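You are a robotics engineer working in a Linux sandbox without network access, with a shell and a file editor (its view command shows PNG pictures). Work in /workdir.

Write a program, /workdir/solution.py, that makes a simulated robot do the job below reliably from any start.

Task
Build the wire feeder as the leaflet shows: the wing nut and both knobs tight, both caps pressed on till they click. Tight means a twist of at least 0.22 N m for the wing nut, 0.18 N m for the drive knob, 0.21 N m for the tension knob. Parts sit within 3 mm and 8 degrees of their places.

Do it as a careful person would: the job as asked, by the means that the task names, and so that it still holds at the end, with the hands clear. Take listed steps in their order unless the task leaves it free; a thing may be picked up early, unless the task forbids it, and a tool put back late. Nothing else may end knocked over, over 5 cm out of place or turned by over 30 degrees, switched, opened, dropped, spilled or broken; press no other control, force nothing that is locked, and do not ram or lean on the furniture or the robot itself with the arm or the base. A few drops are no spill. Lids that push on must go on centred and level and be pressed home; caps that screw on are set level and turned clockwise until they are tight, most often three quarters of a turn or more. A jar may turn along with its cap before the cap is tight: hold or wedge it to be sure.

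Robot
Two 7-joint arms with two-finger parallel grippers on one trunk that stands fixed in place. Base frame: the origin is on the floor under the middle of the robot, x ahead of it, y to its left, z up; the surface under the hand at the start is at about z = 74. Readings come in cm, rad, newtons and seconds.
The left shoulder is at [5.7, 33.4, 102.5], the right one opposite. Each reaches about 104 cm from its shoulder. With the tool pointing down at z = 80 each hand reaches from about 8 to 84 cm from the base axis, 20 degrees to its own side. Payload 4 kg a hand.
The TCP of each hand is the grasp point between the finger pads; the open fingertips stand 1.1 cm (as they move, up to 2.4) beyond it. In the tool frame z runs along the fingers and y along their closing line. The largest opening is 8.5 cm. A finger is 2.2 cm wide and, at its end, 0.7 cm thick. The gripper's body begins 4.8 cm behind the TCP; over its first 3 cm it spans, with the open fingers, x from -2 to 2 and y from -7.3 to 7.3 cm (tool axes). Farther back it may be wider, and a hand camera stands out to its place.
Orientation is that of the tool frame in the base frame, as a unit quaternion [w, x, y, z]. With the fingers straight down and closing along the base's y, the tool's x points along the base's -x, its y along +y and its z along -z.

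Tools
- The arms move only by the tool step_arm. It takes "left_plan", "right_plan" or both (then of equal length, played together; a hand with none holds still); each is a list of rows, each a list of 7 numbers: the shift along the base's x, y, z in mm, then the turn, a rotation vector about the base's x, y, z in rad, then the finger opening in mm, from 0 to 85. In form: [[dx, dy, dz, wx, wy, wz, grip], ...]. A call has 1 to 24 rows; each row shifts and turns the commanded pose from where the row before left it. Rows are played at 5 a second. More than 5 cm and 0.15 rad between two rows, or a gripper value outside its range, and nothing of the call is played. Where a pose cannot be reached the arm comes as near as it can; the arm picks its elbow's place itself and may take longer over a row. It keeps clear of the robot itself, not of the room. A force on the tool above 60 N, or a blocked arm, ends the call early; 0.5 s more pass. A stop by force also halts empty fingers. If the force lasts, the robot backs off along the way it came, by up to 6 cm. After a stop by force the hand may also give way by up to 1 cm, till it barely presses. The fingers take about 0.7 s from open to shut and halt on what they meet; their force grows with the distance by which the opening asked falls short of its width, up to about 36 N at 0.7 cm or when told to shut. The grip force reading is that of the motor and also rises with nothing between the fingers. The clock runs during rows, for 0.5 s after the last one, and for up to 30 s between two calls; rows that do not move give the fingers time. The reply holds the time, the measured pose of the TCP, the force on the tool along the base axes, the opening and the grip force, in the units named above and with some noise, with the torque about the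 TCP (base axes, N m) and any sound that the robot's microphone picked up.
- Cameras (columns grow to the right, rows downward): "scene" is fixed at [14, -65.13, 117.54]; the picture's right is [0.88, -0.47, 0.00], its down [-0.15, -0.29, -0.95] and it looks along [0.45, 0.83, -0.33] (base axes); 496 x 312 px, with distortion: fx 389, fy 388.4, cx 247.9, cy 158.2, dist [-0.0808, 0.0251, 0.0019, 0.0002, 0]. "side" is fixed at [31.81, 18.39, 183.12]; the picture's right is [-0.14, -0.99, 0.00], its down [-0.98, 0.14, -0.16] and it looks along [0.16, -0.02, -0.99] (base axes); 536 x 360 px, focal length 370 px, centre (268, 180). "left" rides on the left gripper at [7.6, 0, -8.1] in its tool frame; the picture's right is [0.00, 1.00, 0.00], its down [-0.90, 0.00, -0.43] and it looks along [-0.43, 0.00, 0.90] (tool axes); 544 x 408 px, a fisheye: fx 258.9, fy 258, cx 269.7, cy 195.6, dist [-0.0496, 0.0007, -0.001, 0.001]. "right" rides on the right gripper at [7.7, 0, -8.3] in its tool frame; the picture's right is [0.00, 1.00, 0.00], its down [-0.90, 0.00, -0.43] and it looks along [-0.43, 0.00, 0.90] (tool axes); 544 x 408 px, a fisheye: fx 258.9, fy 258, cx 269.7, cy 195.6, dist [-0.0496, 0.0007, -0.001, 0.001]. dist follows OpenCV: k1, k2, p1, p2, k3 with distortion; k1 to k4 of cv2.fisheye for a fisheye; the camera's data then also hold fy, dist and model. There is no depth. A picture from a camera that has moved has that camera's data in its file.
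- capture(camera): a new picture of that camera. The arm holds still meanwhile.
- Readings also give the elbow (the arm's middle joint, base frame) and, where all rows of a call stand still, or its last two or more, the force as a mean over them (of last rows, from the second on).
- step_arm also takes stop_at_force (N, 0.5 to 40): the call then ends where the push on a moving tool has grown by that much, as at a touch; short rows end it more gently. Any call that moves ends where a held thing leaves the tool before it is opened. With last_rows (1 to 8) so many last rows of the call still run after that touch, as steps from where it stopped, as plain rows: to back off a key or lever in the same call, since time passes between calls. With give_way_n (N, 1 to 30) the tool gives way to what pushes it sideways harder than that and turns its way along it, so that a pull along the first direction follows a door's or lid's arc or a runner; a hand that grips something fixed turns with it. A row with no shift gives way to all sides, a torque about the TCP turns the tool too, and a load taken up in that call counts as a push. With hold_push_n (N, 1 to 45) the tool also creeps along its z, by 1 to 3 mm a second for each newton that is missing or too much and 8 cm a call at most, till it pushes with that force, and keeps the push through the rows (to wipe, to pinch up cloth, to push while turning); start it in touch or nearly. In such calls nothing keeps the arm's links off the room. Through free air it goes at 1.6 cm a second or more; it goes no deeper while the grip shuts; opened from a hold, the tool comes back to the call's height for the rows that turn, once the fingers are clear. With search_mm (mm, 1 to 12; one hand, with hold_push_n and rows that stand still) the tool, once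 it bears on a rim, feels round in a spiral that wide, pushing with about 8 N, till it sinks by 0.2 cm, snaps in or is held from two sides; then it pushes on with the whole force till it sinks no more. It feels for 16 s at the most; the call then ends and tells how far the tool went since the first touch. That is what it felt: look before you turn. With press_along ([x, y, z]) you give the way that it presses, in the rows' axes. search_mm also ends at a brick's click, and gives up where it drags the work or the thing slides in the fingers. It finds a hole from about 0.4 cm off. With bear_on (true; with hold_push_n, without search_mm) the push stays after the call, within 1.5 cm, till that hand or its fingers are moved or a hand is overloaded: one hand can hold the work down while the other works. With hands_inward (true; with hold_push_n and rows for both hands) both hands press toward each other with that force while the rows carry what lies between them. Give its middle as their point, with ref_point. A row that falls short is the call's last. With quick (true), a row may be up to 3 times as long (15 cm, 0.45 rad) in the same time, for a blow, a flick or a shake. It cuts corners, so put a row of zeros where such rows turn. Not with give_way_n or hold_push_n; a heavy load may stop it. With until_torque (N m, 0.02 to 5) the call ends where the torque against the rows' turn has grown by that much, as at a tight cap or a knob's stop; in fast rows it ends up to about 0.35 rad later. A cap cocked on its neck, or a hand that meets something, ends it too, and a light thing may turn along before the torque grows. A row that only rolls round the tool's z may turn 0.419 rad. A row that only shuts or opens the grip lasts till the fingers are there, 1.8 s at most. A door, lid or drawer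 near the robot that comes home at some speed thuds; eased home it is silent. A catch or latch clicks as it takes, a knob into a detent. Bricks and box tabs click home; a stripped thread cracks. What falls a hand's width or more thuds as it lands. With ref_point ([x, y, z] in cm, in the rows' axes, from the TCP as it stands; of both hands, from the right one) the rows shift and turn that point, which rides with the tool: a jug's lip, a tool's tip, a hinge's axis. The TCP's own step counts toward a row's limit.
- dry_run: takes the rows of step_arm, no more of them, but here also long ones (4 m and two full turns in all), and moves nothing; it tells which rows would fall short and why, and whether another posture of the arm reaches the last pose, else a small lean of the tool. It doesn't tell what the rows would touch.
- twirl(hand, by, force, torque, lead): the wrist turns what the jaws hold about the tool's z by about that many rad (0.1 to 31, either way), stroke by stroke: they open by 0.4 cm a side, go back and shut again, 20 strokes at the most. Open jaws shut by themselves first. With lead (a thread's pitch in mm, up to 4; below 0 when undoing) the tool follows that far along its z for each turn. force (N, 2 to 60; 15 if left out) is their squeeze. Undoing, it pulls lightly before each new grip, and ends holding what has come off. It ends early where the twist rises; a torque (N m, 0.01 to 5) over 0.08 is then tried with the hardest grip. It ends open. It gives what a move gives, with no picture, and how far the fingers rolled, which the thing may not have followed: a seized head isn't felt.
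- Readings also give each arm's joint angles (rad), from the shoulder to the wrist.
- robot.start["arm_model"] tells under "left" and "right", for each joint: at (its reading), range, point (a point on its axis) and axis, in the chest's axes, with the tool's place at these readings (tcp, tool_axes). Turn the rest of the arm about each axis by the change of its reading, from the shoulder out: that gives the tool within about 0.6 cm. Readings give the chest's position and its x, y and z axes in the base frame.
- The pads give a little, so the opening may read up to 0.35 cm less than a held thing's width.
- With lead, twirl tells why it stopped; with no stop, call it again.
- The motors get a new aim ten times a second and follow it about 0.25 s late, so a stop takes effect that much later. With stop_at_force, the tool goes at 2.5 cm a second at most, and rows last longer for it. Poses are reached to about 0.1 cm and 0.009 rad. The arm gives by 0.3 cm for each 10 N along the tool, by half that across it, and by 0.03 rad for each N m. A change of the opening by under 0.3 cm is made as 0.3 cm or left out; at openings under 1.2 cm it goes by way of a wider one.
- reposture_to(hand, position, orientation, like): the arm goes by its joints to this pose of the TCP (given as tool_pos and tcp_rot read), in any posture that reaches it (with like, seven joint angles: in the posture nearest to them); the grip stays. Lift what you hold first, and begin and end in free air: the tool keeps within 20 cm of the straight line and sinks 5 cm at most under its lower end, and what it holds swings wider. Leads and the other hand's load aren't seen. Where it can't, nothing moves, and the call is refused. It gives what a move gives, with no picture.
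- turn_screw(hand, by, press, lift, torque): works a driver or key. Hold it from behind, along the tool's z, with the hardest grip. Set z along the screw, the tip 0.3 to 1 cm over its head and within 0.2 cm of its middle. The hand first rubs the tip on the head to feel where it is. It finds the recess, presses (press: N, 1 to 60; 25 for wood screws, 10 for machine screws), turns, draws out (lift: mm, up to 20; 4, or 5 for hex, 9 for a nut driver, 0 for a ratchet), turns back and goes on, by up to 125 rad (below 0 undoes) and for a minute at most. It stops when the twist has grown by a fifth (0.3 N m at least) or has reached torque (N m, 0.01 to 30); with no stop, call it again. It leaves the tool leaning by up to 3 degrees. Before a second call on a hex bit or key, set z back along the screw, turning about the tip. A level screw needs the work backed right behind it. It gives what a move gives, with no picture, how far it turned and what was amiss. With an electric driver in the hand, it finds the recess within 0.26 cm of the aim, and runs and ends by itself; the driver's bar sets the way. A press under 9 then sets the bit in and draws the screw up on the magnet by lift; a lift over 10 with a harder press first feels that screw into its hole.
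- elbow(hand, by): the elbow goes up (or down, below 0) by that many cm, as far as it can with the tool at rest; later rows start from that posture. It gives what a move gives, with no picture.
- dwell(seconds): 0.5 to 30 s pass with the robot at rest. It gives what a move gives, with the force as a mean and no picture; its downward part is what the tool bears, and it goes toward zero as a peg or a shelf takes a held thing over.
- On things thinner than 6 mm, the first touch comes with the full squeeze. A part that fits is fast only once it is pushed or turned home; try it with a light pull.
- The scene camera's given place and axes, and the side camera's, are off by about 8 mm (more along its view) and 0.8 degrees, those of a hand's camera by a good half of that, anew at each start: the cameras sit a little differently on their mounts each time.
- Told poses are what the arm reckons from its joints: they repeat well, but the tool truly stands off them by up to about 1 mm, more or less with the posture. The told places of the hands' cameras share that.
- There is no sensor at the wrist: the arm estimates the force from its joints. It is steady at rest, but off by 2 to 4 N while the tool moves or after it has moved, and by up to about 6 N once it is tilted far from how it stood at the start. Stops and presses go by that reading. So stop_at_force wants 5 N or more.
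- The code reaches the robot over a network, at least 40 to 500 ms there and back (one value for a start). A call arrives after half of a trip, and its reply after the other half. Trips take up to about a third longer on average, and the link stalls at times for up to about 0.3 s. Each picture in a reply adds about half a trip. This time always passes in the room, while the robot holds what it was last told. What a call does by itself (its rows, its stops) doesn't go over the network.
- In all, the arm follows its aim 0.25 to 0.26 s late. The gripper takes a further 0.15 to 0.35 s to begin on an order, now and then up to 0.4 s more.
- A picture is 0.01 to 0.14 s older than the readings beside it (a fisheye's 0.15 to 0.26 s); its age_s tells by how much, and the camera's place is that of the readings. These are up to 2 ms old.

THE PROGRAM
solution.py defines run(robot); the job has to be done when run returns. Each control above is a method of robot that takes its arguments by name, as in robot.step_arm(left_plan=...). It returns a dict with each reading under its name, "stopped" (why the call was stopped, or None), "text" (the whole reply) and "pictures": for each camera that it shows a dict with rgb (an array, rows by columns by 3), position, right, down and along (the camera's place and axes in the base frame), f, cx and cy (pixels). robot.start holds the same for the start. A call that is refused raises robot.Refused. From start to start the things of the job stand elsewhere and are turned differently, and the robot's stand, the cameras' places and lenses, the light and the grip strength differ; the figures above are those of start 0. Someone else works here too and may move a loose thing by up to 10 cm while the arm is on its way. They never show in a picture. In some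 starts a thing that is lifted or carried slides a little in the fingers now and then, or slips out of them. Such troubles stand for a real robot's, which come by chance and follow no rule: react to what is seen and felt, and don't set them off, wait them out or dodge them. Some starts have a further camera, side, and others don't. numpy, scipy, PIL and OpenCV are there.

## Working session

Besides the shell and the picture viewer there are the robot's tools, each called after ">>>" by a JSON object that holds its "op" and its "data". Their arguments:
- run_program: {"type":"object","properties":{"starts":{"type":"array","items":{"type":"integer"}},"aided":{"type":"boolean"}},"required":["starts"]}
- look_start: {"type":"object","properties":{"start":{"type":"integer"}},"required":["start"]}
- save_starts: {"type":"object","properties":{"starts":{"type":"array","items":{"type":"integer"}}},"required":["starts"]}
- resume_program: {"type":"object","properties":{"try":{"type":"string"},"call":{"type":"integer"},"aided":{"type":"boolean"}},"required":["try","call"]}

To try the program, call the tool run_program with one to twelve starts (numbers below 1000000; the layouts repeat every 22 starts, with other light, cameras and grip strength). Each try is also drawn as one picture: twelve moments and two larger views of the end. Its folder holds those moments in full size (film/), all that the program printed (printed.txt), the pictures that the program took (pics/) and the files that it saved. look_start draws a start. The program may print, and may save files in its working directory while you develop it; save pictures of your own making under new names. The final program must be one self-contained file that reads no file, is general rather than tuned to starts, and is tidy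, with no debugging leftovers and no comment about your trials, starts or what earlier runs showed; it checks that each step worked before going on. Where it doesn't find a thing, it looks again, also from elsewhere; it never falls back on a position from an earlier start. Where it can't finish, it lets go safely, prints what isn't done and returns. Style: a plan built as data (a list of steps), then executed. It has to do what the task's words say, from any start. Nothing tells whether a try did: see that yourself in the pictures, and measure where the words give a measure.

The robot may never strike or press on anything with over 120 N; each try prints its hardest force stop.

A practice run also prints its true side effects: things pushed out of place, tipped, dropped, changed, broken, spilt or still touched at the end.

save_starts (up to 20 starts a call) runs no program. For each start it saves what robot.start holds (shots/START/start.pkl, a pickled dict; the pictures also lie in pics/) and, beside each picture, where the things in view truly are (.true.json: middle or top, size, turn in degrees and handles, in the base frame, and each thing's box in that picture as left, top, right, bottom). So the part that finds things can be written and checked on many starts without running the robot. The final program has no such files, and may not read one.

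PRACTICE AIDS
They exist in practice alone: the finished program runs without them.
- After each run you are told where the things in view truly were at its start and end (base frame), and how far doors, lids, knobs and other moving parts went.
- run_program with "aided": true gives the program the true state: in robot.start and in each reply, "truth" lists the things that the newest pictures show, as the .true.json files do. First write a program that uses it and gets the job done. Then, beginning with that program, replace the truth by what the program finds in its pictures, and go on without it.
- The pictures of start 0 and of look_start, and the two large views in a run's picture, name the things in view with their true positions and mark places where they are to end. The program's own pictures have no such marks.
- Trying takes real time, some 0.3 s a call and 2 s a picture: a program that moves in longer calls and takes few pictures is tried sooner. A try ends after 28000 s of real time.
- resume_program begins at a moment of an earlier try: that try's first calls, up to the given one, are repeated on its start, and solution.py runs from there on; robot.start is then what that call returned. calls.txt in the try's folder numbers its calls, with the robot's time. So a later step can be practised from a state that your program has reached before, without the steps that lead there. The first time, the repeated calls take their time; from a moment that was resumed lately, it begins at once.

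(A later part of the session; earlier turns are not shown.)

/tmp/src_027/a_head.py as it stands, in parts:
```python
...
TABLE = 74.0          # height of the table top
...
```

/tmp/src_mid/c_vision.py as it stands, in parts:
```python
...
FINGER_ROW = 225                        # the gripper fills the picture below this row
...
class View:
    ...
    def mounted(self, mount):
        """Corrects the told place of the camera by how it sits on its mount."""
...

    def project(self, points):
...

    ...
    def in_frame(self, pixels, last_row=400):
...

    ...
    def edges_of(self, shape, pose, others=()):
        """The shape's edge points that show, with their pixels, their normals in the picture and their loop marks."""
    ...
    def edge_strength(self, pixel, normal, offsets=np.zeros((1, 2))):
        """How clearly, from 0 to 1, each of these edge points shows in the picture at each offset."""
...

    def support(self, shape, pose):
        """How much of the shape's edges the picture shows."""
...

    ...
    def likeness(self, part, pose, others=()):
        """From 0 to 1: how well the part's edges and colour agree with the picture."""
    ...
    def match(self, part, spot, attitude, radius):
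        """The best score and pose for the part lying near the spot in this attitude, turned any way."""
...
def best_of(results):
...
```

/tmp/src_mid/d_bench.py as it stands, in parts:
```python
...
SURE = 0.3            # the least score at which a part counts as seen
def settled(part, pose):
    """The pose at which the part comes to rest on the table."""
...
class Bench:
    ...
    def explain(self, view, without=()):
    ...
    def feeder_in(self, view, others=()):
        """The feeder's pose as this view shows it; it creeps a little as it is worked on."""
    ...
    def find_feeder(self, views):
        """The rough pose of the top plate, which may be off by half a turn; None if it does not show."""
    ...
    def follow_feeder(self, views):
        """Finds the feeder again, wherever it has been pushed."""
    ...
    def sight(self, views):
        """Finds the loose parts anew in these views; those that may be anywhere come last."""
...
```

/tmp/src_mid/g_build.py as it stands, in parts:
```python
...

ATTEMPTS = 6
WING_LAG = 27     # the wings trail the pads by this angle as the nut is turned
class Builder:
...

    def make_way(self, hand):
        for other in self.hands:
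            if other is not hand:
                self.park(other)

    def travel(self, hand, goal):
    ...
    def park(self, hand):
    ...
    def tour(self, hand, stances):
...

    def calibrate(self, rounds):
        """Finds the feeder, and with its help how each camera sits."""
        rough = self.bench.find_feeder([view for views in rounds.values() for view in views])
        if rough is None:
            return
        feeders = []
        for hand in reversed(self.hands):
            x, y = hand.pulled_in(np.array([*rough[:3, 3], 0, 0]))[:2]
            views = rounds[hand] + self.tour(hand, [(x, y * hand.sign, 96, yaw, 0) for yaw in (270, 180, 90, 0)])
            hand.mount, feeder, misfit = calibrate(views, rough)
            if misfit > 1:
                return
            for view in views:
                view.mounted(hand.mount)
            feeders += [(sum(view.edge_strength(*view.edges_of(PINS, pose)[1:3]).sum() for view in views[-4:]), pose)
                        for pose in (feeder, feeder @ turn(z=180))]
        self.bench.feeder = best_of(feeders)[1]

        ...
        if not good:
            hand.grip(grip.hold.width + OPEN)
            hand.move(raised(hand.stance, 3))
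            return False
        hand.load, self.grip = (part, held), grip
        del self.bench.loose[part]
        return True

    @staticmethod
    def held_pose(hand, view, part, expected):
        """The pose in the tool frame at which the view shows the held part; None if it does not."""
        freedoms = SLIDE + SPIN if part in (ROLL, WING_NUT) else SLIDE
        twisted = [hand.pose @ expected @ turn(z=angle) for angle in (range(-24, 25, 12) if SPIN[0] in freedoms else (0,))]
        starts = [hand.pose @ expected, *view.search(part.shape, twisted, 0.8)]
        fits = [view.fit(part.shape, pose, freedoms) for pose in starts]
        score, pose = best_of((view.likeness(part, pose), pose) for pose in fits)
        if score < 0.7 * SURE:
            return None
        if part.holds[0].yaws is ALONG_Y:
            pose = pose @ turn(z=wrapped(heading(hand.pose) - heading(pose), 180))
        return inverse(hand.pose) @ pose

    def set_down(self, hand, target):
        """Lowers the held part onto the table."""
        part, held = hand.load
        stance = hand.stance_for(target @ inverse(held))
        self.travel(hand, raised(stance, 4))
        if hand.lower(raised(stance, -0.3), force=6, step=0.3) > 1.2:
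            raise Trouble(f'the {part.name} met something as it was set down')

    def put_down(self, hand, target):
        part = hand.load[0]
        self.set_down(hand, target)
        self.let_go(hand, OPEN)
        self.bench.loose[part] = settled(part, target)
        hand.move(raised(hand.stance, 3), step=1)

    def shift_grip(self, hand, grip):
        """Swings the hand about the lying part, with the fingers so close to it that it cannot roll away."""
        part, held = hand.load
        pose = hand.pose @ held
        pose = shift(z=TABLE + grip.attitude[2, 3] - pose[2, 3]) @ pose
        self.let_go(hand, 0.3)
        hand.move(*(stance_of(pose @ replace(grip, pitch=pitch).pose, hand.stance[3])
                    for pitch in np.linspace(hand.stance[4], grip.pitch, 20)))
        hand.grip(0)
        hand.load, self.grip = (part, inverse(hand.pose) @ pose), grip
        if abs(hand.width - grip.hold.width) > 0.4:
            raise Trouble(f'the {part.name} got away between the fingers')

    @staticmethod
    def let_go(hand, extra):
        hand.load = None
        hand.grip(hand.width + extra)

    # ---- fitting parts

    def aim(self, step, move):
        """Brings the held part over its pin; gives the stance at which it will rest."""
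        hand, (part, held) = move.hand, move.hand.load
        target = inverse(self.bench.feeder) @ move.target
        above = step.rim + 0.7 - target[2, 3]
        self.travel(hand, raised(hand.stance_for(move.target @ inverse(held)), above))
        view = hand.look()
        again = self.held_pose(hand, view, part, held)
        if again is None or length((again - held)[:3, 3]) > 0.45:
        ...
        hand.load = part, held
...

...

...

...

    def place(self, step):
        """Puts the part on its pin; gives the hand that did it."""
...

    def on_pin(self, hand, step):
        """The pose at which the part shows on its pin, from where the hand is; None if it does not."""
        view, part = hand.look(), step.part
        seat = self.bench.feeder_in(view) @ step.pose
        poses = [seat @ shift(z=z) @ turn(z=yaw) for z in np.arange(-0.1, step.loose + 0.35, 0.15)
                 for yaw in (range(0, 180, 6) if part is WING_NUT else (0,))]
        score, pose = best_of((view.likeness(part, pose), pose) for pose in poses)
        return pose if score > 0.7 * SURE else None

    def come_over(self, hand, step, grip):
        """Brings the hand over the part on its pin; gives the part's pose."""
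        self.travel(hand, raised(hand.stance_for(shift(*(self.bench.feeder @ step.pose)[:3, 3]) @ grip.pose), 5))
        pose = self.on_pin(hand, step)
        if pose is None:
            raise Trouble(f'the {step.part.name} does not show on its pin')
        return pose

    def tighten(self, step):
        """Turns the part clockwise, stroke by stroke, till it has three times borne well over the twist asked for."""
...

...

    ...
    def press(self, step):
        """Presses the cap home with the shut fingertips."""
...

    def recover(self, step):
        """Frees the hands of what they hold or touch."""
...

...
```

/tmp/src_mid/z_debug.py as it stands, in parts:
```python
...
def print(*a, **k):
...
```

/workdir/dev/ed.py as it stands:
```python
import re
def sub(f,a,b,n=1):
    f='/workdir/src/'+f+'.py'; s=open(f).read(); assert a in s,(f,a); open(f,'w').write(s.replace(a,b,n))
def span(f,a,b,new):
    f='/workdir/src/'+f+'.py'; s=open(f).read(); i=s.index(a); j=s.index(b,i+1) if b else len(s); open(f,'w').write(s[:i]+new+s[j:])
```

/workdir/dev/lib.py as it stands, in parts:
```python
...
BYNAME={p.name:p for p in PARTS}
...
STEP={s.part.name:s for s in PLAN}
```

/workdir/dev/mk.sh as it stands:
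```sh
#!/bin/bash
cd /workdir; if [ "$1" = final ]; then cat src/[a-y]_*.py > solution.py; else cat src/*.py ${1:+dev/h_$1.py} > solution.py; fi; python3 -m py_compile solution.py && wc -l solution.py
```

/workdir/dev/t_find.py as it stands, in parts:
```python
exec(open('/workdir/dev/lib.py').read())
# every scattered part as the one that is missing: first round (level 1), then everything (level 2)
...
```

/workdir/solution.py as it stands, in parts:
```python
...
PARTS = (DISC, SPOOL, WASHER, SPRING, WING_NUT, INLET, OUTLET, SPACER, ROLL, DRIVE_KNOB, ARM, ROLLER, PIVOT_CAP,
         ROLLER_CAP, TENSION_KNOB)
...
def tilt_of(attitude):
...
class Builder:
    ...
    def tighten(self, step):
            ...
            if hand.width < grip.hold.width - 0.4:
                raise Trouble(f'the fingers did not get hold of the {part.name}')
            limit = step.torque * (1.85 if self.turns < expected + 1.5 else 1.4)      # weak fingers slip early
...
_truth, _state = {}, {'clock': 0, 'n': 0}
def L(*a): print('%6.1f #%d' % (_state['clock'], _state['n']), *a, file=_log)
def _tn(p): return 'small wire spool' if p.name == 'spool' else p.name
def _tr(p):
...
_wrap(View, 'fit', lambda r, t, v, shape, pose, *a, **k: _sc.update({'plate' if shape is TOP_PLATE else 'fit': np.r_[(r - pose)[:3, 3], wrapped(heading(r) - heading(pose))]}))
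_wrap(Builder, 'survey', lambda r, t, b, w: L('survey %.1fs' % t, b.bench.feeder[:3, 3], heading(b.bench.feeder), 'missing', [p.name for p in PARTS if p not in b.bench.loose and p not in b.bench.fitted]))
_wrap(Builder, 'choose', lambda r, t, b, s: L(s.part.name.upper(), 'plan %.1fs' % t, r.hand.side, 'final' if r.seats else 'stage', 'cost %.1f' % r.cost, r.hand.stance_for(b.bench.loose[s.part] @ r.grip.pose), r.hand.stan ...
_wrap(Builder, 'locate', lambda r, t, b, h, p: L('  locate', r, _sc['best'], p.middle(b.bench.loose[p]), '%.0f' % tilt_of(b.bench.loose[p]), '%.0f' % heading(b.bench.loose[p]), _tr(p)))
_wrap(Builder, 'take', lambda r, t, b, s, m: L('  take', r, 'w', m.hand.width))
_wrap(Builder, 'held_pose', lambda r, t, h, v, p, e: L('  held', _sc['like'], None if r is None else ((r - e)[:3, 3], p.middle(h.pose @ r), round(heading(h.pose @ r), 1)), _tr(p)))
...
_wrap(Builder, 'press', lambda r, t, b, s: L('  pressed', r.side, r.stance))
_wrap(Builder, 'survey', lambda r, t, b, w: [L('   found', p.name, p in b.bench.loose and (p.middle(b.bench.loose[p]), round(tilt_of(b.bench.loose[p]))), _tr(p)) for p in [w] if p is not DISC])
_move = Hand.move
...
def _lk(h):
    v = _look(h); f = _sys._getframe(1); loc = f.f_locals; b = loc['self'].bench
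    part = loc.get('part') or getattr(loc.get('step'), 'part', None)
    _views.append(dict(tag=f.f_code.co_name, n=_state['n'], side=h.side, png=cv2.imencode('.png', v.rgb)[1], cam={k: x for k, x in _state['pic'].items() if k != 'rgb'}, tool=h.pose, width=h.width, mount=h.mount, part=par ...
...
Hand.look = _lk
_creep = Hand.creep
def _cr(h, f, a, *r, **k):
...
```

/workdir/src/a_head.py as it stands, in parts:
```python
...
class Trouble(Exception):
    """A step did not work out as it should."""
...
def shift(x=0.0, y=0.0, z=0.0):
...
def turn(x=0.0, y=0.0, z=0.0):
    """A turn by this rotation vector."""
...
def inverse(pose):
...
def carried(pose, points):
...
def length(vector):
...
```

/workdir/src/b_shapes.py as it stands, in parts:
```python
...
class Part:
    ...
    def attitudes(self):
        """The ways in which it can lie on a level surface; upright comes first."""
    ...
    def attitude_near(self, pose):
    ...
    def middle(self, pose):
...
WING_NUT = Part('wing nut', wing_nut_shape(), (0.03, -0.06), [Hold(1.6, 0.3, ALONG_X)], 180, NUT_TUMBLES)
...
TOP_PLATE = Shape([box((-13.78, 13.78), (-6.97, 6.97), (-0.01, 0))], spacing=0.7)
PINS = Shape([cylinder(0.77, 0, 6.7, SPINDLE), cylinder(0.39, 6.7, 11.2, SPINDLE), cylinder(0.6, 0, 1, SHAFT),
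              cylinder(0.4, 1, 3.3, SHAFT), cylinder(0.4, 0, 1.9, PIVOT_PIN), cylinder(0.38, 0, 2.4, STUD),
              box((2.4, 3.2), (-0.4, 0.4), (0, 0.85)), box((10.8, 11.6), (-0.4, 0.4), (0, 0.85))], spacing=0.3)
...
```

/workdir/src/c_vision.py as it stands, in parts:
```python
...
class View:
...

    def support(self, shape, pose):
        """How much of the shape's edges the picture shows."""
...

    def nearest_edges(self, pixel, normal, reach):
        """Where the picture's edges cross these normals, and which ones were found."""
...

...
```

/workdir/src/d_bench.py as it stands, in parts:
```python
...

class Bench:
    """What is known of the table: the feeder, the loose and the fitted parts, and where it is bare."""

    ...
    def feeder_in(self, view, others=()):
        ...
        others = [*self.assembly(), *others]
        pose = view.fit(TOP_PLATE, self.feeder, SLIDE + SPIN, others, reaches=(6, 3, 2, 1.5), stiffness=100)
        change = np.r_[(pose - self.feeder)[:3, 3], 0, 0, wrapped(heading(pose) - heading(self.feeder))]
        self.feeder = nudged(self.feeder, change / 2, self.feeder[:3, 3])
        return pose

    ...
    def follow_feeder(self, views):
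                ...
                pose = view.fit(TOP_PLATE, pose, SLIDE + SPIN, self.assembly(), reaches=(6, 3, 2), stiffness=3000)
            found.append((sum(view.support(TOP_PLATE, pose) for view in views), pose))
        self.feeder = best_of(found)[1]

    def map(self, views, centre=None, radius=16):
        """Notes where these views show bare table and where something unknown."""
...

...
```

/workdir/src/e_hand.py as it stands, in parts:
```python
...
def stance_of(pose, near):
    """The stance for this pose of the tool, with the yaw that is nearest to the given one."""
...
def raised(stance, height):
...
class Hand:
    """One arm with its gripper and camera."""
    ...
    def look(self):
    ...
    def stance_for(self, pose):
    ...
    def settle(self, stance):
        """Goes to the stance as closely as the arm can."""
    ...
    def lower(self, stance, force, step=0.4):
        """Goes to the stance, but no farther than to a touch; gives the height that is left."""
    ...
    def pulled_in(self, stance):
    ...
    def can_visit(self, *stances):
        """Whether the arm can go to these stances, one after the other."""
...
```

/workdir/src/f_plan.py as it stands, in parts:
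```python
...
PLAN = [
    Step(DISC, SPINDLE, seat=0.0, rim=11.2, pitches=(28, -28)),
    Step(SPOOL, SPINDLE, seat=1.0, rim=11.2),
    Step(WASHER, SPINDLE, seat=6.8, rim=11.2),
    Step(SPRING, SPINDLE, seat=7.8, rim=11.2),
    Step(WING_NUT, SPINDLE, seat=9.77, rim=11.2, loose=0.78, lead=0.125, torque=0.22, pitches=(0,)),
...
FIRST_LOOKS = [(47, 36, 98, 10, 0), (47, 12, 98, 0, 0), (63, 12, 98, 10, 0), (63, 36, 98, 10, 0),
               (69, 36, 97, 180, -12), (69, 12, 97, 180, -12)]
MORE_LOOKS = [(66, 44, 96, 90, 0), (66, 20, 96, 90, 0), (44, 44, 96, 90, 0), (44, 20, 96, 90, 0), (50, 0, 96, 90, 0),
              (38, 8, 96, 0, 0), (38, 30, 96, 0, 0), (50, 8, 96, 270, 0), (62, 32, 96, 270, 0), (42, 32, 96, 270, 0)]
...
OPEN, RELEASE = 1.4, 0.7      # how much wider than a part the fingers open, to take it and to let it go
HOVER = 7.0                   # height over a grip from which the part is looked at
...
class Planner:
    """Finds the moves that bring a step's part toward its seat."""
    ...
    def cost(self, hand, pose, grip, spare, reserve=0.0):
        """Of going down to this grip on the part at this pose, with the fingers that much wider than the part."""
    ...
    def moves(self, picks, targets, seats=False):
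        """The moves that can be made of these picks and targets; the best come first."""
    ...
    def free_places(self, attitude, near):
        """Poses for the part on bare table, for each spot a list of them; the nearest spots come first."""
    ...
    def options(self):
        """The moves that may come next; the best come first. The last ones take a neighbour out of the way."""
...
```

View /workdir/pics/sheet.png

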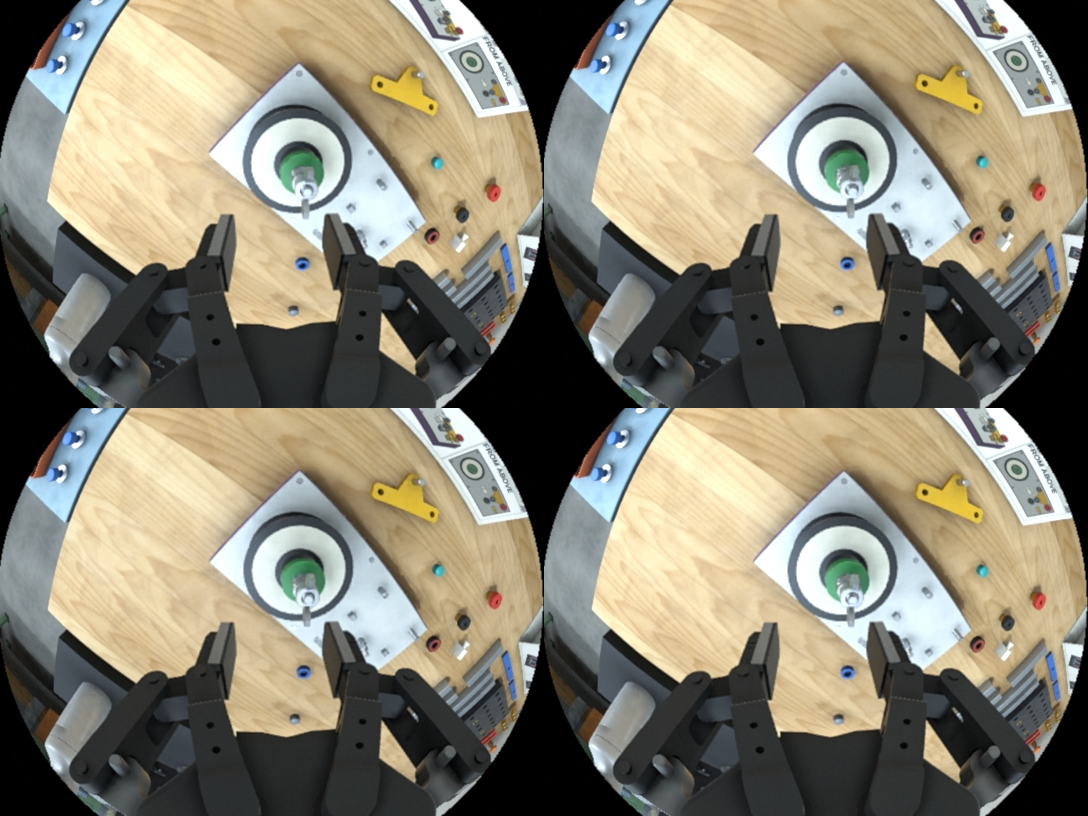

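```bash
cd /workdir; cat > /tmp/e2.py <<'EOF'
exec(open('/workdir/dev/ed.py').read())
sub('d_bench','''stiffness=100)
        change =''','''stiffness=100)
        if view.clarity(TOP_PLATE, pose, others) < 0.45:
            raise Trouble('the feeder is not where it was')
        change =''')
span('c_vision','    def support(','    def nearest_edges','''    def clarity(self, shape, pose, others=()):
        """From 0 to 1: how clearly the picture shows those of the shape's edges that are in view."""
        _, pixel, normal, _ = self.edges_of(shape, pose, others)
        return self.edge_strength(pixel, normal).sum() / max(len(pixel), 10) if len(pixel) else 0.0

''')
sub('d_bench','view.support(TOP_PLATE, pose)','view.clarity(TOP_PLATE, pose)')
span('g_build','ATTEMPTS = 6','    def make_way','''ATTEMPTS = 10
WING_LAG = 27     # the wings trail the pads by this angle as the nut is turned


class Builder:
    def __init__(self, robot):
        self.robot, self.bench = robot, Bench()
        self.hands = [Hand(robot, side) for side in ('left', 'right')]
        self.rng, self.whim = np.random.default_rng(0), 0.0
        self.move = None        # for which a part was last taken
        self.turns = 0.0        # that the part of this step has been given

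    def planner(self, step):
        return Planner(self.hands, self.bench, step, self.rng, self.whim)

''')
span('g_build','    def calibrate(','    @staticmethod\n    def held_pose','''    @staticmethod
    def looks_round(hand, feeder):
        x, y = hand.pulled_in(np.array([*feeder[:3, 3], 0, 0]))[:2]
        return [(x, y * hand.sign, 96, yaw, 0) for yaw in (270, 180, 90, 0)]

    def calibrate(self, seen):
        """Finds the feeder, and with its help how each camera sits."""
        rough = self.bench.find_feeder([view for views in seen.values() for view in views])
        if rough is None:
            return
        feeders = []
        for hand in reversed(self.hands):
            views = seen[hand] + self.tour(hand, self.looks_round(hand, rough))
            hand.mount, feeder, misfit = calibrate(views, rough)
            if misfit > 1:
                return
            for view in views:
                view.mounted(hand.mount)
            feeders += [(sum(view.clarity(PINS, pose) for view in views[-4:]), pose)
                        for pose in (feeder, feeder @ turn(z=180))]
        self.bench.feeder = best_of(feeders)[1]

    def survey(self, step, rounds=1):
        """Looks over the table in so many rounds, and in more as long as the step's part has not shown."""
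        bench, part, seen = self.bench, step.part, {hand: [] for hand in self.hands}
        for number, looks in enumerate((FIRST_LOOKS, None, MORE_LOOKS), 1):
            for hand in self.hands:
                if looks or bench.feeder is not None:
                    seen[hand] += self.tour(hand, looks or self.looks_round(hand, bench.feeder))
            views = [view for views in seen.values() for view in views]
            if bench.feeder is None:
                self.calibrate(seen)
            elif number < 3:
                bench.follow_feeder(views)
            if bench.feeder is not None and number >= min(rounds, 3):
                if number > 1:
                    bench.check_pin(step, views)
                bench.sight(views)
                bench.map(views)
                if part in bench.loose or part in bench.fitted:
                    return
                bench.doubts[part] += 1
        raise Trouble(f'the {"feeder" if bench.feeder is None else part.name} was not found')

    def locate(self, hand, part):
        """Looks at the loose part from close by; tells whether it lies about as it was thought to."""
        bench = self.bench
        view, known = bench.explain(hand.look(), [part]), bench.loose.pop(part)
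        matches = [(weight, *view.match(part, part.middle(known), attitude, 2.0 if bench.doubts[part] else 1.5))
                   for weight, attitude in bench.attitudes(part)]
        score, pose = best_of((score * (1 if length(pose[2] - known[2]) < 0.25 else 0.85 * weight), pose)
                              for weight, score, pose in matches if score)
        if score < SURE:
            bench.misses.append((part, part.middle(known)))
            raise Trouble(f'the {part.name} is not where it was')
        if abs(pose[2, 2]) > 0.99 and part.period:
            turns = range(0, 360, part.period)
            pose = min((pose @ turn(z=angle) for angle in turns), key=lambda turned: np.abs(turned - known).sum())
        elif abs(pose[2, 2]) > 0.99 and length(pose[2] - known[2]) < 0.25:
            pose = shift(*(pose - known)[:3, 3]) @ known
        bench.loose[part] = pose
        bench.map([view], pose[:3, 3], radius=10)
        return length(carried(pose, part.shape.corners) - carried(known, part.shape.corners)).max() < 0.7

    # ---- moving parts

    def choose(self, step):
        """The best move that the arm can really make."""
        for move in self.planner(step).options():
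            self.make_way(move.hand)
            poses = [self.bench.loose[move.step.part] @ move.grip.pose, move.target @ move.grip.pose]
            if move.then:
                poses += [move.target @ move.then.grip.pose, move.then.target @ move.then.grip.pose]
            if move.hand.can_visit(*map(move.hand.stance_for, poses)):
                return move
        raise Trouble(f'no way to take the {step.part.name} was found')

    def fetch(self, step):
        """Takes up the part so that it can be fitted; if need be, it is first set down at a better place."""
        for _ in range(10):
            move = self.choose(step)
            hand, part = move.hand, move.step.part
            hand.opening = move.grip.hold.width + OPEN
            self.travel(hand, raised(hand.stance_for(self.bench.loose[part] @ move.grip.pose), HOVER))
            if self.locate(hand, part) and self.take(move):
                if move.seats:
                    return move
                self.put_down(move)
        raise Trouble(f'the {step.part.name} could not be taken up')

    def take(self, move):
        """Shuts the fingers on the part under the hand; tells whether they hold it well."""
        hand, grip, part = move.hand, move.grip, move.step.part
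        pose = self.bench.loose[part]
        if self.planner(move.step).cost(hand, pose, grip, grip.spare) == np.inf:
            return False
        stance = stance_of(pose @ grip.pose, hand.stance[3])
        hand.opening = grip.hold.width + grip.spare
        hand.move(raised(stance, HOVER - 1))
        if hand.lower(stance, force=9, step=0.5) > 0.25:
            return self.back_off(hand, part)
        hand.settle(stance)
        hand.grip(0)
        held = inverse(hand.pose) @ pose
        if not max(0.6, grip.hold.width - (1.5 if grip.rough else 0.45)) < hand.width < grip.hold.width + 0.35:
            return self.back_off(hand, part, grip.hold.width + grip.spare)
        if move.seats:
            held = self.held_pose(hand, hand.look(), part, held)
            if held is None or abs((held @ grip.pose)[0, 3]) > (0.15 if move.step.lead else 0.3):
                return self.back_off(hand, part, grip.hold.width + grip.spare)
        hand.load, self.move = (part, held), move
        del self.bench.loose[part]
        return True

    def back_off(self, hand, part, opening=0.0):
        """Leaves a part that the fingers may have disturbed."""
        hand.grip(max(opening, hand.opening))
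        hand.move(raised(hand.stance, 3), step=1)
        self.bench.doubts[part] = max(1, self.bench.doubts[part])
        self.whim += 0.5
        return False

''')
span('g_build','    def set_down(','    @staticmethod\n    def let_go','''    def put_down(self, move):
        """Lowers the held part onto the table and leaves it there."""
        hand, (part, held) = move.hand, move.hand.load
        stance = hand.stance_for(move.target @ inverse(held))
        self.travel(hand, raised(stance, 4))
        if hand.lower(raised(stance, -0.3), force=6, step=0.3) > 1.5:
            raise Trouble(f'the {part.name} met something as it was set down')
        if move.then and self.shift_grip(move.then):
            return self.put_down(move.then)
        self.let_go(hand, OPEN)
        self.bench.loose[part], self.bench.doubts[part] = settled(part, move.target), 1
        hand.move(raised(hand.stance, 3), step=1)

    def shift_grip(self, move):
        """Swings the hand about the lying part, with the fingers so close to it that it cannot roll away;
        tells whether they hold it again."""
        hand, grip, (part, held) = move.hand, move.grip, move.hand.load
        pose = hand.pose @ held
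        pose = shift(z=TABLE + grip.attitude[2, 3] - pose[2, 3]) @ pose
        self.let_go(hand, 0.3)
        hand.move(*(stance_of(pose @ replace(grip, pitch=pitch).pose, hand.stance[3])
                    for pitch in np.linspace(hand.stance[4], grip.pitch, 20)))
        hand.grip(0)
        if abs(hand.width - grip.hold.width) < 0.4:
            hand.load, self.move = (part, inverse(hand.pose) @ pose), move
        return bool(hand.load)

''')
span('g_build','    def on_pin(','    def come_over','''    def on_pin(self, hand, step):
        """The pose at which the part shows on its pin, from where the hand is."""
        view = hand.look()
        score, pose = view.seated(step, self.bench.feeder_in(view))
        if score < 0.7 * SURE:
            del self.bench.fitted[step.part]
            raise Trouble(f'the {step.part.name} does not show on its pin')
        return pose

''')
sub('g_build','''        pose = self.on_pin(hand, step)
        if pose is None:
            raise Trouble(f'the {step.part.name} does not show on its pin')
        return pose
''','''        return self.on_pin(hand, step)
''')
sub('g_build','view.seated(step, self.bench.feeder_in(view))','seated(step, view, self.bench.feeder_in(view))')
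span('g_build','    def recover(',None,'''    # ---- carrying out the plan

    def lay_down(self, hand):
        """Sets the held part on the nearest free place."""
        part, held = hand.load
        planner, attitude = self.planner(self.move.step), part.attitude_near(hand.pose @ held)
        for places in planner.free_places(attitude, hand.stance):
            for move in planner.moves([(0, hand, self.move.grip)], places):
                return self.put_down(move)
        raise Trouble(f'there is no place for the {part.name}')

    def recover(self):
        """Frees the hands of what they hold or touch, and lifts them straight up."""
        for hand in self.hands:
            if hand.load:
                hand.move(raised(hand.stance, 0.5))
                self.lay_down(hand)
            elif hand.opening < hand.width - 0.5:
                self.let_go(hand, RELEASE)
            hand.move(raised(hand.stance, np.clip(TABLE + 18 - hand.stance[2], 3, None) * (hand.stance[2] < TABLE + 26)))

    def carry_out(self, step):
        """Does the step and checks it, with several attempts; tells whether it is done."""
        bench, part, self.turns = self.bench, step.part, 0.0
        for attempt in range(ATTEMPTS):
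            self.whim = 0.7 * min(attempt, 4)
            try:
                if attempt:
                    self.recover()
                if attempt or part not in bench.loose:
                    self.survey(step, rounds=attempt)
                hand = None if part in bench.fitted else self.place(step)
                if step.lead:
                    hand = self.tighten(step)
                if step.clicks:
                    hand = self.press(step)
                if hand:
                    self.on_pin(hand, step)
                return True
            except (Trouble, self.robot.Refused) as trouble:
                print(trouble)
                bench.doubts[part] += 1
        return False

    def withdraw(self):
        """Takes both hands away, empty."""
        for _ in range(3):
            try:
                self.recover()
                for hand in self.hands:
                    self.park(hand)
                return
            except (Trouble, self.robot.Refused) as trouble:
                print(trouble)


def run(robot):
    builder = Builder(robot)
    for number, step in enumerate(PLAN):
        if not builder.carry_out(step):
            print('Not done:', ', '.join(step.part.name for step in PLAN[number:]))
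            break
    builder.withdraw()
''')
sub('d_bench','''class Bench:
''','''def seated(step, view, feeder, others=()):
    """The best score and pose for the step's part on its pin."""
    poses = [feeder @ step.pose @ shift(z=z) @ turn(z=yaw) for z in np.arange(-0.1, step.loose + 0.35, 0.15)
             for yaw in (range(0, 180, 6) if step.part is WING_NUT else (0,))]
    return best_of((view.likeness(step.part, pose, others), pose) for pose in poses)


class Bench:
''')
sub('d_bench','''    def map(self, views''','''    def check_pin(self, step, views):
        """Notes the step's part as fitted if the nearest views clearly show it on its pin."""
        seat = self.feeder @ step.pose
        views = [view for view in views if view.in_frame(view.project(seat[:3, 3]), FINGER_ROW)]
        scores = [seated(step, view, self.feeder)[0] for view in sorted(views, key=lambda view: length(view.eye - seat[:3, 3]))[:5]]
        if scores and np.median(scores) > 1.4 * SURE:
            self.fitted.setdefault(step.part, step.pose)

    def map(self, views''')
EOF
python3 /tmp/e2.py; grep -n "def place" -A14 src/g_build.py; cat > /tmp/t2.py <<'EOF'
exec(open('/workdir/dev/lib.py').read())
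import collections
D=views('025_start1','027',tag='on_pin'); pos=collections.defaultdict(list); neg=collections.defaultdict(list)
for d in D:
    v=d['v']; F=d['feeder']; B=Bench(); B.feeder=F; B.fitted={BYNAME[k]:x for k,x in d['fitted'].items()}
    try: P=B.feeder_in(v)
    except Trouble: print('moved',d['run'],d['n']); continue
    st=STEP[d['part']]; pos[d['part']].append(seated(st,v,P)[0])
    for nx in PLAN[PLAN.index(st)+1:]:
        if all(s.part in B.fitted for s in PLAN[:PLAN.index(nx)] if s.at==nx.at) and v.in_frame(v.project((P@nx.pose)[:3,3]),FINGER_ROW): neg[nx.part.name].append(seated(nx,v,P)[0])
for s in PLAN: n=s.part.name; print(n,len(pos[n]),np.percentile(pos[n],[0,50]),'| neg',len(neg[n]),neg[n] and np.percentile(neg[n],[50,90,100]))
EOF
python3 /tmp/t2.py
```

```text
252:    def place(self, step):
253-        """Puts the part on its pin; gives the hand that did it."""
254-        move = self.fetch(step)
255-        hand = move.hand
256-        stance = self.aim(step, move)
257-        for each in self.hands:
258-            each.clicked = False
259-        self.insert(step, hand, stance)
260-        self.bench.fitted[step.part] = step.pose @ turn(z=heading(move.target) - heading(self.bench.feeder))
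261-        self.let_go(hand, RELEASE)
262-        hand.move(raised(hand.stance, 5), step=1)
263-        return hand
264-
265-    def on_pin(self, hand, step):
266-        """The pose at which the part shows on its pin, from where the hand is."""
brake disc 6 [0.48 0.53] | neg 0 []
spool 6 [0.69 0.74] | neg 0 []
spool washer 6 [0.6  0.61] | neg 6 [0.   0.01 0.01]
brake spring 6 [0.6  0.65] | neg 6 [0.01 0.01 0.01]
wing nut 11 [0.38 0.46] | neg 6 [0.33 0.35 0.36]
inlet guide 5 [0.49 0.5 ] | neg 33 [0.08 0.1  0.12]
outlet guide 5 [0.66 0.69] | neg 25 [0.01 0.02 0.02]
shaft spacer 5 [0.58 0.59] | neg 31 [0.19 0.22 0.24]
drive roll 5 [0.42 0.42] | neg 5 [0.19 0.24 0.24]
drive knob 10 [0.76 0.8 ] | neg 5 [0.11 0.13 0.14]
pressure arm 5 [0.62 0.69] | neg 50 [0. 0. 0.]
pressure roller 5 [0.68 0.69] | neg 59 [0.03 0.05 0.06]
pivot cap 10 [0.6  0.66] | neg 67 [0.15 0.21 0.28]
roller cap 8 [0.82 0.88] | neg 10 [0. 0. 0.]
tension knob 8 [0.8  0.84] | neg 26 [0. 0. 0.]
```

```bash
cd /workdir; cat > /tmp/e3.py <<'EOF'
exec(open('/workdir/dev/ed.py').read())
span('d_bench','    def check_pin(','    def map(self','''    def check_pin(self, step, views):
        """Notes the step's part as fitted if the nearest views show it on its pin."""
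        seat = (self.feeder @ step.pose)[:3, 3]
        views = [view for view in views if view.in_frame(view.project(seat), FINGER_ROW)]
        nearest = sorted(views, key=lambda view: length(view.eye - seat))[:5]
        score = np.median([seated(step, view, self.feeder)[0] for view in nearest] or 0)
        if score > (1.4 if step.part in self.loose else 1) * SURE:
            self.loose.pop(step.part, None)
            self.fitted.setdefault(step.part, step.pose)

''')
sub('g_build','''                if number > 1:
                    bench.check_pin(step, views)
                bench.sight(views)
''','''                bench.sight(views)
                if number > 1:
                    bench.check_pin(step, views)
''')
sub('g_build','''                raise Trouble(f'the fingers did not get hold''','''                del self.bench.fitted[part]
                raise Trouble(f'the fingers did not get hold''')
sub('z_debug',"lambda r, t, b, w: L('survey","lambda r, t, b, w, **k: L('survey")
sub('z_debug',"lambda r, t, b, w: [L('   found', p.name,","lambda r, t, b, w, **k: [L('   found', p.name, b.bench.doubts[p], p in b.bench.fitted,")
sub('z_debug',"for p in [w] if","for p in [w.part] if")
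sub('z_debug',"""'final' if r.seats else 'stage', 'cost %.1f' % r.cost, r.hand.stance_for(b.bench.loose[s.part] @ r.grip.pose)""","""'final' if r.seats else 'stage', 'ROUGH ' + r.step.part.name if r.grip.rough else '', 'cost %.1f' % r.cost, r.hand.stance_for(b.bench.loose[r.step.part] @ r.grip.pose)""")
sub('z_debug',"lambda r, t, b, s, m: L('  take'","lambda r, t, b, m: L('  take'")
sub('z_debug',"lambda r, t, b, h, p: L('  locate', r,","lambda r, t, b, h, p: L('  locate %.0fs' % t, r,")
sub('z_debug',"part = loc.get('part') or getattr(loc.get('step'), 'part', None)","part = loc.get('part') or getattr(loc.get('step'), 'part', None)")
sub('z_debug',"_creep = Hand.creep","""_sight = Bench.sight
def _si(b, views):
    t = _time.process_time(); _sight(b, views)
    bad = [(p.name, p.middle(P), round(tilt_of(P)), _tr(p)) for p, P in b.loose.items() if _tn(p) in _truth and length(p.middle(P) - _truth[_tn(p)]['centre']) > 0.8]
    L('   sight %d views %.0fs' % (len(views), _time.process_time() - t), 'missing', [p.name for p in PARTS if p not in b.loose and p not in b.fitted], 'WRONG' if bad else '', *bad)
Bench.sight = _si
_creep = Hand.creep""")
EOF
python3 /tmp/e3.py; dev/mk.sh; python3 -m pyflakes solution.py 2>/dev/null | head; timeout 500 python3 dev/t_plan.py 0 4 9
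```

```text
1882 solution.py
0 5s l l l l l20l r l l r r l r(7) l l(8) r
4 6s l(7) l l l r-10f~l l r l r l l r(7) l l l
9 6s l l l l r-30~r r r r r r r r r l(9) r
```

>>> {"op": "run_program", "data": {"starts": [0,4,5,6], "aided": true}}

```text
start 0: the program ran to its end; ended at 1323 s after 808 calls; force stops 0; side effects: none; picture: runs/030_start0/film.png
truly, at the start (base frame, cm): brake disc middle [40.3, 30.3, 74.5], turned -179.0 degrees; small wire spool middle [56.2, 44.1, 76.9], turned -16.0 degrees; spool washer middle [69.3, 25.9, 74.5], turned -46.0 degrees; brake spring middle [46.9, 13.7, 75.0], turned 3.0 degrees; inlet guide middle [67.0, -16.9, 75.3], turned -168.0 degrees; outlet guide middle [48.8, -5.3, 75.3], turned -91.0 degrees; shaft spacer middle [44.7, 5.2, 74.5], turned 1.0 degrees; drive roll middle [52.6, -12.9, 74.6], turned 166.0 degrees; pressure arm middle [75.1, 13.4, 75.5], turned 118.0 degrees; pressure roller middle [63.0, -10.1, 74.6], turned 114.0 degrees; wing nut middle [66.9, 37.9, 74.8], turned 132.0 degrees; drive knob middle [69.9, -10.5, 75.4], turned 75.0 degrees; roller cap middle [71.2, 1.2, 74.7], turned -7.0 degrees; pivot cap middle [34.8, -2.1, 74.8], turned -73.0 degrees; tension knob middle [78.2, -13.6, 75.5], turned 135.0 degrees; feeder base middle [57.0, 14.0, 82.0], turned -90.0 degrees
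truly, at the end (base frame, cm): brake disc middle [57.0, 21.4, 79.3], turned 162.0 degrees; small wire spool middle [57.0, 21.5, 82.7], turned -37.0 degrees; spool washer middle [56.9, 21.4, 86.1], turned -70.0 degrees; brake spring middle [56.9, 21.6, 87.6], turned -39.0 degrees; inlet guide middle [57.0, 11.9, 80.1], turned -90.0 degrees; outlet guide middle [57.0, 1.9, 80.1], turned -90.0 degrees; shaft spacer middle [55.4, 7.0, 79.3], turned -17.0 degrees; drive roll middle [55.4, 7.0, 80.4], turned 175.0 degrees; pressure arm middle [60.2, 6.9, 80.3], turned -90.0 degrees; pressure roller middle [58.5, 7.0, 80.4], turned 40.0 degrees; wing nut middle [57.0, 21.5, 89.6], turned 89.0 degrees; drive knob middle [55.4, 7.0, 82.4], turned 9.0 degrees; roller cap middle [58.6, 7.0, 81.8], turned 8.0 degrees; pivot cap middle [61.8, 11.2, 80.6], turned -57.0 degrees; tension knob middle [61.8, 2.5, 81.3], turned 99.0 degrees; magnet middle [47.5, 57.0, 75.7], turned -90.0 degrees

start 4: the program ran to its end; ended at 1731 s after 1021 calls; force stops 0; side effects: none; picture: runs/030_start4/film.png
truly, at the start (base frame, cm): brake disc middle [83.9, 44.4, 74.5], turned 148.0 degrees; small wire spool middle [58.5, 40.2, 76.9], turned -67.0 degrees; spool washer middle [71.2, 35.9, 74.5], turned 108.0 degrees; brake spring middle [78.4, 22.7, 75.0], turned 40.0 degrees; inlet guide middle [39.9, -17.4, 75.3], turned -17.0 degrees; outlet guide middle [75.4, -15.1, 75.3], turned -19.0 degrees; shaft spacer middle [69.5, 22.5, 74.5], turned -31.0 degrees; drive roll middle [64.0, -9.1, 74.6], turned -30.0 degrees; pressure arm middle [69.7, 8.8, 75.5], turned -93.0 degrees; pressure roller middle [63.9, -20.4, 74.6], turned -171.0 degrees; wing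 nut middle [72.8, -0.7, 74.8], turned -85.0 degrees; drive knob middle [63.1, -3.5, 75.4], turned 117.0 degrees; roller cap middle [68.8, 29.6, 74.7], turned 92.0 degrees; pivot cap middle [46.4, -3.9, 74.8], turned -132.0 degrees; tension knob middle [44.2, 5.0, 75.5], turned 109.0 degrees; magnet middle [47.5, 57.0, 75.7], turned -90.0 degrees
truly, at the end (base frame, cm): brake disc middle [57.0, 21.5, 79.3], turned 73.0 degrees; small wire spool middle [57.1, 21.5, 82.7], turned -88.0 degrees; spool washer middle [57.1, 21.6, 86.1], turned 119.0 degrees; brake spring middle [57.0, 21.6, 87.5], turned 27.0 degrees; inlet guide middle [57.1, 11.9, 80.1], turned -90.0 degrees; outlet guide middle [57.0, 1.9, 80.1], turned -90.0 degrees; shaft spacer middle [55.5, 7.0, 79.3], turned -49.0 degrees; drive roll middle [55.5, 7.0, 80.4], turned -4.0 degrees; pressure arm middle [60.2, 6.9, 80.3], turned -90.0 degrees; pressure roller middle [58.5, 7.0, 80.4], turned 147.0 degrees; wing nut middle [57.0, 21.5, 89.6], turned -107.0 degrees; drive knob middle [55.5, 7.0, 82.4], turned 71.0 degrees; roller cap middle [58.6, 7.0, 81.8], turned 137.0 degrees; pivot cap middle [61.8, 11.2, 80.6], turned -116.0 degrees; tension knob middle [61.8, 2.5, 81.3], turned 47.0 degrees; magnet middle [47.5, 57.0, 75.7], turned -90.0 degrees
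the spool washer slipped out of the fingers
the wing nut is not where it was
the pressure roller slipped out of the fingers

start 5: the program ran to its end; ended at 1452 s after 832 calls; force stops 0; side effects: none; picture: runs/030_start5/film.png
truly, at the start (base frame, cm): brake disc middle [72.7, 24.5, 74.5], turned -165.0 degrees; small wire spool middle [42.9, 30.5, 76.9], turned 96.0 degrees; spool washer middle [58.7, 30.2, 74.5], turned -42.0 degrees; brake spring middle [75.2, 36.1, 75.0], turned -27.0 degrees; inlet guide middle [57.5, -12.5, 75.3], turned -38.0 degrees; outlet guide middle [50.0, -15.3, 75.3], turned -40.0 degrees; shaft spacer middle [73.1, -8.6, 74.5], turned 94.0 degrees; drive roll middle [55.3, -20.8, 74.6], turned 176.0 degrees; pressure arm middle [74.1, 9.9, 75.5], turned 65.0 degrees; pressure roller middle [41.8, -15.3, 74.6], turned 76.0 degrees; wing nut middle [67.7, 31.1, 74.8], turned 26.0 degrees; drive knob middle [44.3, 12.7, 75.4], turned -20.0 degrees; roller cap middle [68.4, -6.7, 74.7], turned 78.0 degrees; pivot cap middle [63.3, -13.1, 74.8], turned 31.0 degrees; tension knob middle [79.6, -20.8, 75.5], turned 33.0 degrees; short tube middle [54.3, -28.7, 75.2], turned 0.0 degrees
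truly, at the end (base frame, cm): brake disc middle [57.0, 16.5, 79.3], turned 146.0 degrees; small wire spool middle [56.9, 16.5, 82.7], turned -175.0 degrees; spool washer middle [57.0, 16.5, 86.1], turned -53.0 degrees; brake spring middle [57.0, 16.6, 87.6], turned -23.0 degrees; inlet guide middle [57.0, 7.0, 80.1], turned -90.0 degrees; outlet guide middle [57.0, -3.0, 80.1], turned -90.0 degrees; shaft spacer middle [55.4, 2.0, 79.3], turned 122.0 degrees; drive roll middle [55.4, 2.0, 80.4], turned 176.0 degrees; pressure arm middle [60.2, 1.9, 80.3], turned -90.0 degrees; pressure roller middle [58.6, 2.0, 80.4], turned 31.0 degrees; wing nut middle [57.0, 16.5, 89.6], turned 78.0 degrees; drive knob middle [55.4, 2.0, 82.4], turned -80.0 degrees; roller cap middle [58.6, 2.0, 81.8], turned 78.0 degrees; pivot cap middle [61.8, 6.2, 80.6], turned 16.0 degrees; tension knob middle [61.8, -2.5, 81.3], turned 15.0 degrees; magnet middle [47.5, 52.0, 75.7], turned -90.0 degrees
the spool is not where it was

start 6: the program ran to its end; ended at 1430 s after 880 calls; force stops 0; side effects: none; picture: runs/030_start6/film.png
truly, at the start (base frame, cm): brake disc middle [54.3, 35.7, 74.5], turned 113.0 degrees; small wire spool middle [61.0, 25.4, 76.9], turned -82.0 degrees; spool washer middle [74.3, 21.3, 74.5], turned -31.0 degrees; brake spring middle [73.8, 30.3, 75.0], turned 51.0 degrees; inlet guide middle [41.8, 0.2, 75.3], turned -144.0 degrees; outlet guide middle [61.0, -26.8, 75.3], turned 109.0 degrees; shaft spacer middle [74.9, -9.0, 74.5], turned 8.0 degrees; drive roll middle [82.3, -27.2, 74.6], turned 15.0 degrees; pressure arm middle [73.9, 4.2, 75.5], turned -51.0 degrees; pressure roller middle [45.5, -27.2, 74.6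], turned -105.0 degrees; wing nut middle [51.5, 26.3, 74.8], turned -164.0 degrees; drive knob middle [45.8, 11.3, 75.4], turned -111.0 degrees; roller cap middle [50.7, -22.0, 74.7], turned -152.0 degrees; pivot cap middle [65.9, -21.9, 74.8], turned 66.0 degrees; tension knob middle [70.4, -28.1, 75.5], turned -44.0 degrees; feeder base middle [57.0, 4.0, 82.0], turned -90.0 degrees
truly, at the end (base frame, cm): brake disc middle [57.0, 11.5, 79.3], turned 34.0 degrees; small wire spool middle [57.0, 11.5, 82.7], turned -106.0 degrees; spool washer middle [57.1, 11.5, 86.1], turned -45.0 degrees; brake spring middle [57.0, 11.6, 87.5], turned 113.0 degrees; inlet guide middle [57.0, 1.9, 80.1], turned -90.0 degrees; outlet guide middle [57.0, -8.1, 80.1], turned -90.0 degrees; shaft spacer middle [55.4, -3.0, 79.3], turned 65.0 degrees; drive roll middle [55.5, -3.0, 80.4], turned 86.0 degrees; pressure arm middle [60.3, -3.1, 80.3], turned -90.0 degrees; pressure roller middle [58.6, -3.0, 80.4], turned -149.0 degrees; wing nut middle [57.0, 11.5, 89.6], turned -116.0 degrees; drive knob middle [55.5, -3.0, 82.4], turned 176.0 degrees; roller cap middle [58.6, -3.0, 81.8], turned 178.0 degrees; pivot cap middle [61.8, 1.2, 80.6], turned 53.0 degrees; tension knob middle [61.8, -7.5, 81.3], turned -99.0 degrees; magnet middle [47.5, 47.0, 75.7], turned -90.0 degrees
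the brake spring is not where it was
```

```bash
cd /workdir; cp -r src /tmp/src_030; for s in 0 4 5 6; do echo "== $s"; grep -E "twist|tightened|!!|sight|found|survey|ROUGH|take False|END" runs/030_start$s/log.txt | sed -e 's/np.float64//g; s/array//g; s/  */ /g; s/[()]//g' | awk '/twist/{ if ($4>0.12) printf "%s@%s ", $4,$6; next} {print}' | cut -c1-260; done
```

```text
== 0
 110.8 #55 sight 12 views 18s missing [] 
 110.8 #55 survey 21.0s [57.05 14.12 78.77] -89.91901374644443 missing []
0.32@6.31 0.37@6.36 0.36@6.40  554.4 #339 tightened 6.40 TRUE [57.0, 21.5, 89.6] yaw 89.0 tilt 0
0.14@6.12 0.36@6.23 0.41@6.28 0.49@6.34  890.7 #551 tightened 6.34 TRUE [55.4, 7.0, 82.4] yaw 8.0 tilt 0
0.21@6.12 0.54@6.25 0.56@6.31 0.62@6.36 1312.4 #803 tightened 6.36 TRUE [61.8, 2.5, 81.3] yaw 99.0 tilt 0
1322.5 #808 END cpu 41
== 4
 117.0 #56 sight 12 views 16s missing [] 
 117.0 #56 survey 18.8s [57.02 13.94 78.73] -89.9109822580459 missing []
 221.6 #107 !! the spool washer slipped out of the fingers
 282.4 #140 sight 12 views 15s missing [] 
 282.4 #140 survey 16.4s [56.98 13.99 78.73] -90.1563602744081 missing []
 282.4 #140 found spool washer 1 False [65.08, 34.79, 74.5 ], 0 TRUE [65.0, 34.9, 74.5] yaw 131.0 tilt 0
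 337.2 #163 take False w 3.13
 359.7 #181 WING NUT plan 0.9s left stage ROUGH wing nut cost 4.8 [ 72.34 -0.78 76.54 154.15 -10. ] [ 74.29 0.85 76.55 105. -10. ] 
 424.4 #212 take False w 4.87
 427.0 #216 !! the wing nut is not where it was
 494.7 #251 sight 12 views 106s missing [] 
 494.7 #251 survey 107.9s [56.98 13.97 78.73] -89.98995352870624 missing []
 494.7 #251 found wing nut 2 False [78.32, -2.5 , 74.73], 123 TRUE [78.5, -2.4, 74.7] yaw -125.0 tilt 123
0.71@6.37 0.72@6.41 0.36@6.45  874.0 #478 tightened 6.45 TRUE [57.0, 21.5, 89.6] yaw -107.0 tilt 0
0.29@6.11 0.29@6.24 0.34@6.55 1231.2 #703 tightened 6.55 TRUE [55.5, 7.0, 82.4] yaw 70.0 tilt 0
1279.2 #734 !! the pressure roller slipped out of the fingers
1344.7 #768 sight 12 views 3s missing [] 
1344.7 #768 survey 5.5s [57.01 13.94 78.73] -90.11709108314977 missing []
1344.7 #768 found pressure roller 1 False [58.83, -9.55, 74.6 ], 0 TRUE [58.8, -9.6, 74.6] yaw 177.0 tilt 0
0.22@6.11 0.71@6.72 0.68@6.83 0.46@6.94 1721.8 #1016 tightened 6.94 TRUE [61.8, 2.5, 81.3] yaw 47.0 tilt 0
1730.6 #1021 END cpu 183
== 5
 111.3 #54 sight 12 views 17s missing [] 
 111.3 #54 survey 19.3s [56.9 8.97 78.75] -89.96899078554593 missing []
 183.5 #85 take False w 4.8
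 185.2 #88 !! the spool is not where it was
 250.9 #122 sight 12 views 47s missing [] 
 250.9 #122 survey 48.7s [56.91 8.97 78.75] -90.11495167967392 missing []
 250.9 #122 found spool 2 False [50.11, 36.72, 76.9 ], 0 TRUE [50.2, 36.8, 76.9] yaw 94.0 tilt 0
0.51@6.32 0.40@6.38 0.46@6.43  685.7 #381 tightened 6.43 TRUE [57.0, 16.5, 89.6] yaw 78.0 tilt 0
0.28@6.11 0.40@6.14 0.33@6.20 1006.5 #578 tightened 6.20 TRUE [55.4, 2.0, 82.4] yaw -82.0 tilt 0
0.21@6.11 0.61@6.14 0.72@6.18 0.61@6.21 1442.2 #827 tightened 6.21 TRUE [61.8, -2.5, 81.3] yaw 15.0 tilt 0
1452.4 #832 END cpu 91
== 6
 106.9 #56 sight 12 views 18s missing [] 
 106.9 #56 survey 21.3s [56.95 4.03 78.74] -89.96018876194066 missing []
 245.4 #129 take False w 3.2
 247.7 #133 !! the brake spring is not where it was
 307.4 #165 sight 12 views 25s missing [] 
 307.4 #165 survey 27.2s [56.96 4.08 78.74] -89.89062559971225 missing []
 307.4 #165 found brake spring 2 False [69.18, 38.24, 75. ], 0 TRUE [69.2, 38.2, 75.0] yaw 68.0 tilt 0
 372.4 #187 take False w 5.0
0.55@6.39 0.59@6.44 0.58@6.48  687.6 #407 tightened 6.48 TRUE [57.0, 11.5, 89.6] yaw -116.0 tilt 0
0.13@6.11 0.29@6.17 0.25@6.22 0.36@6.31 1009.6 #621 tightened 6.31 TRUE [55.4, -3.0, 82.4] yaw 175.0 tilt 0
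0.45@6.47 0.52@6.48 0.33@6.50 1419.7 #875 tightened 6.50 TRUE [61.8, -7.5, 81.3] yaw -99.0 tilt 0
1429.8 #880 END cpu 72
```

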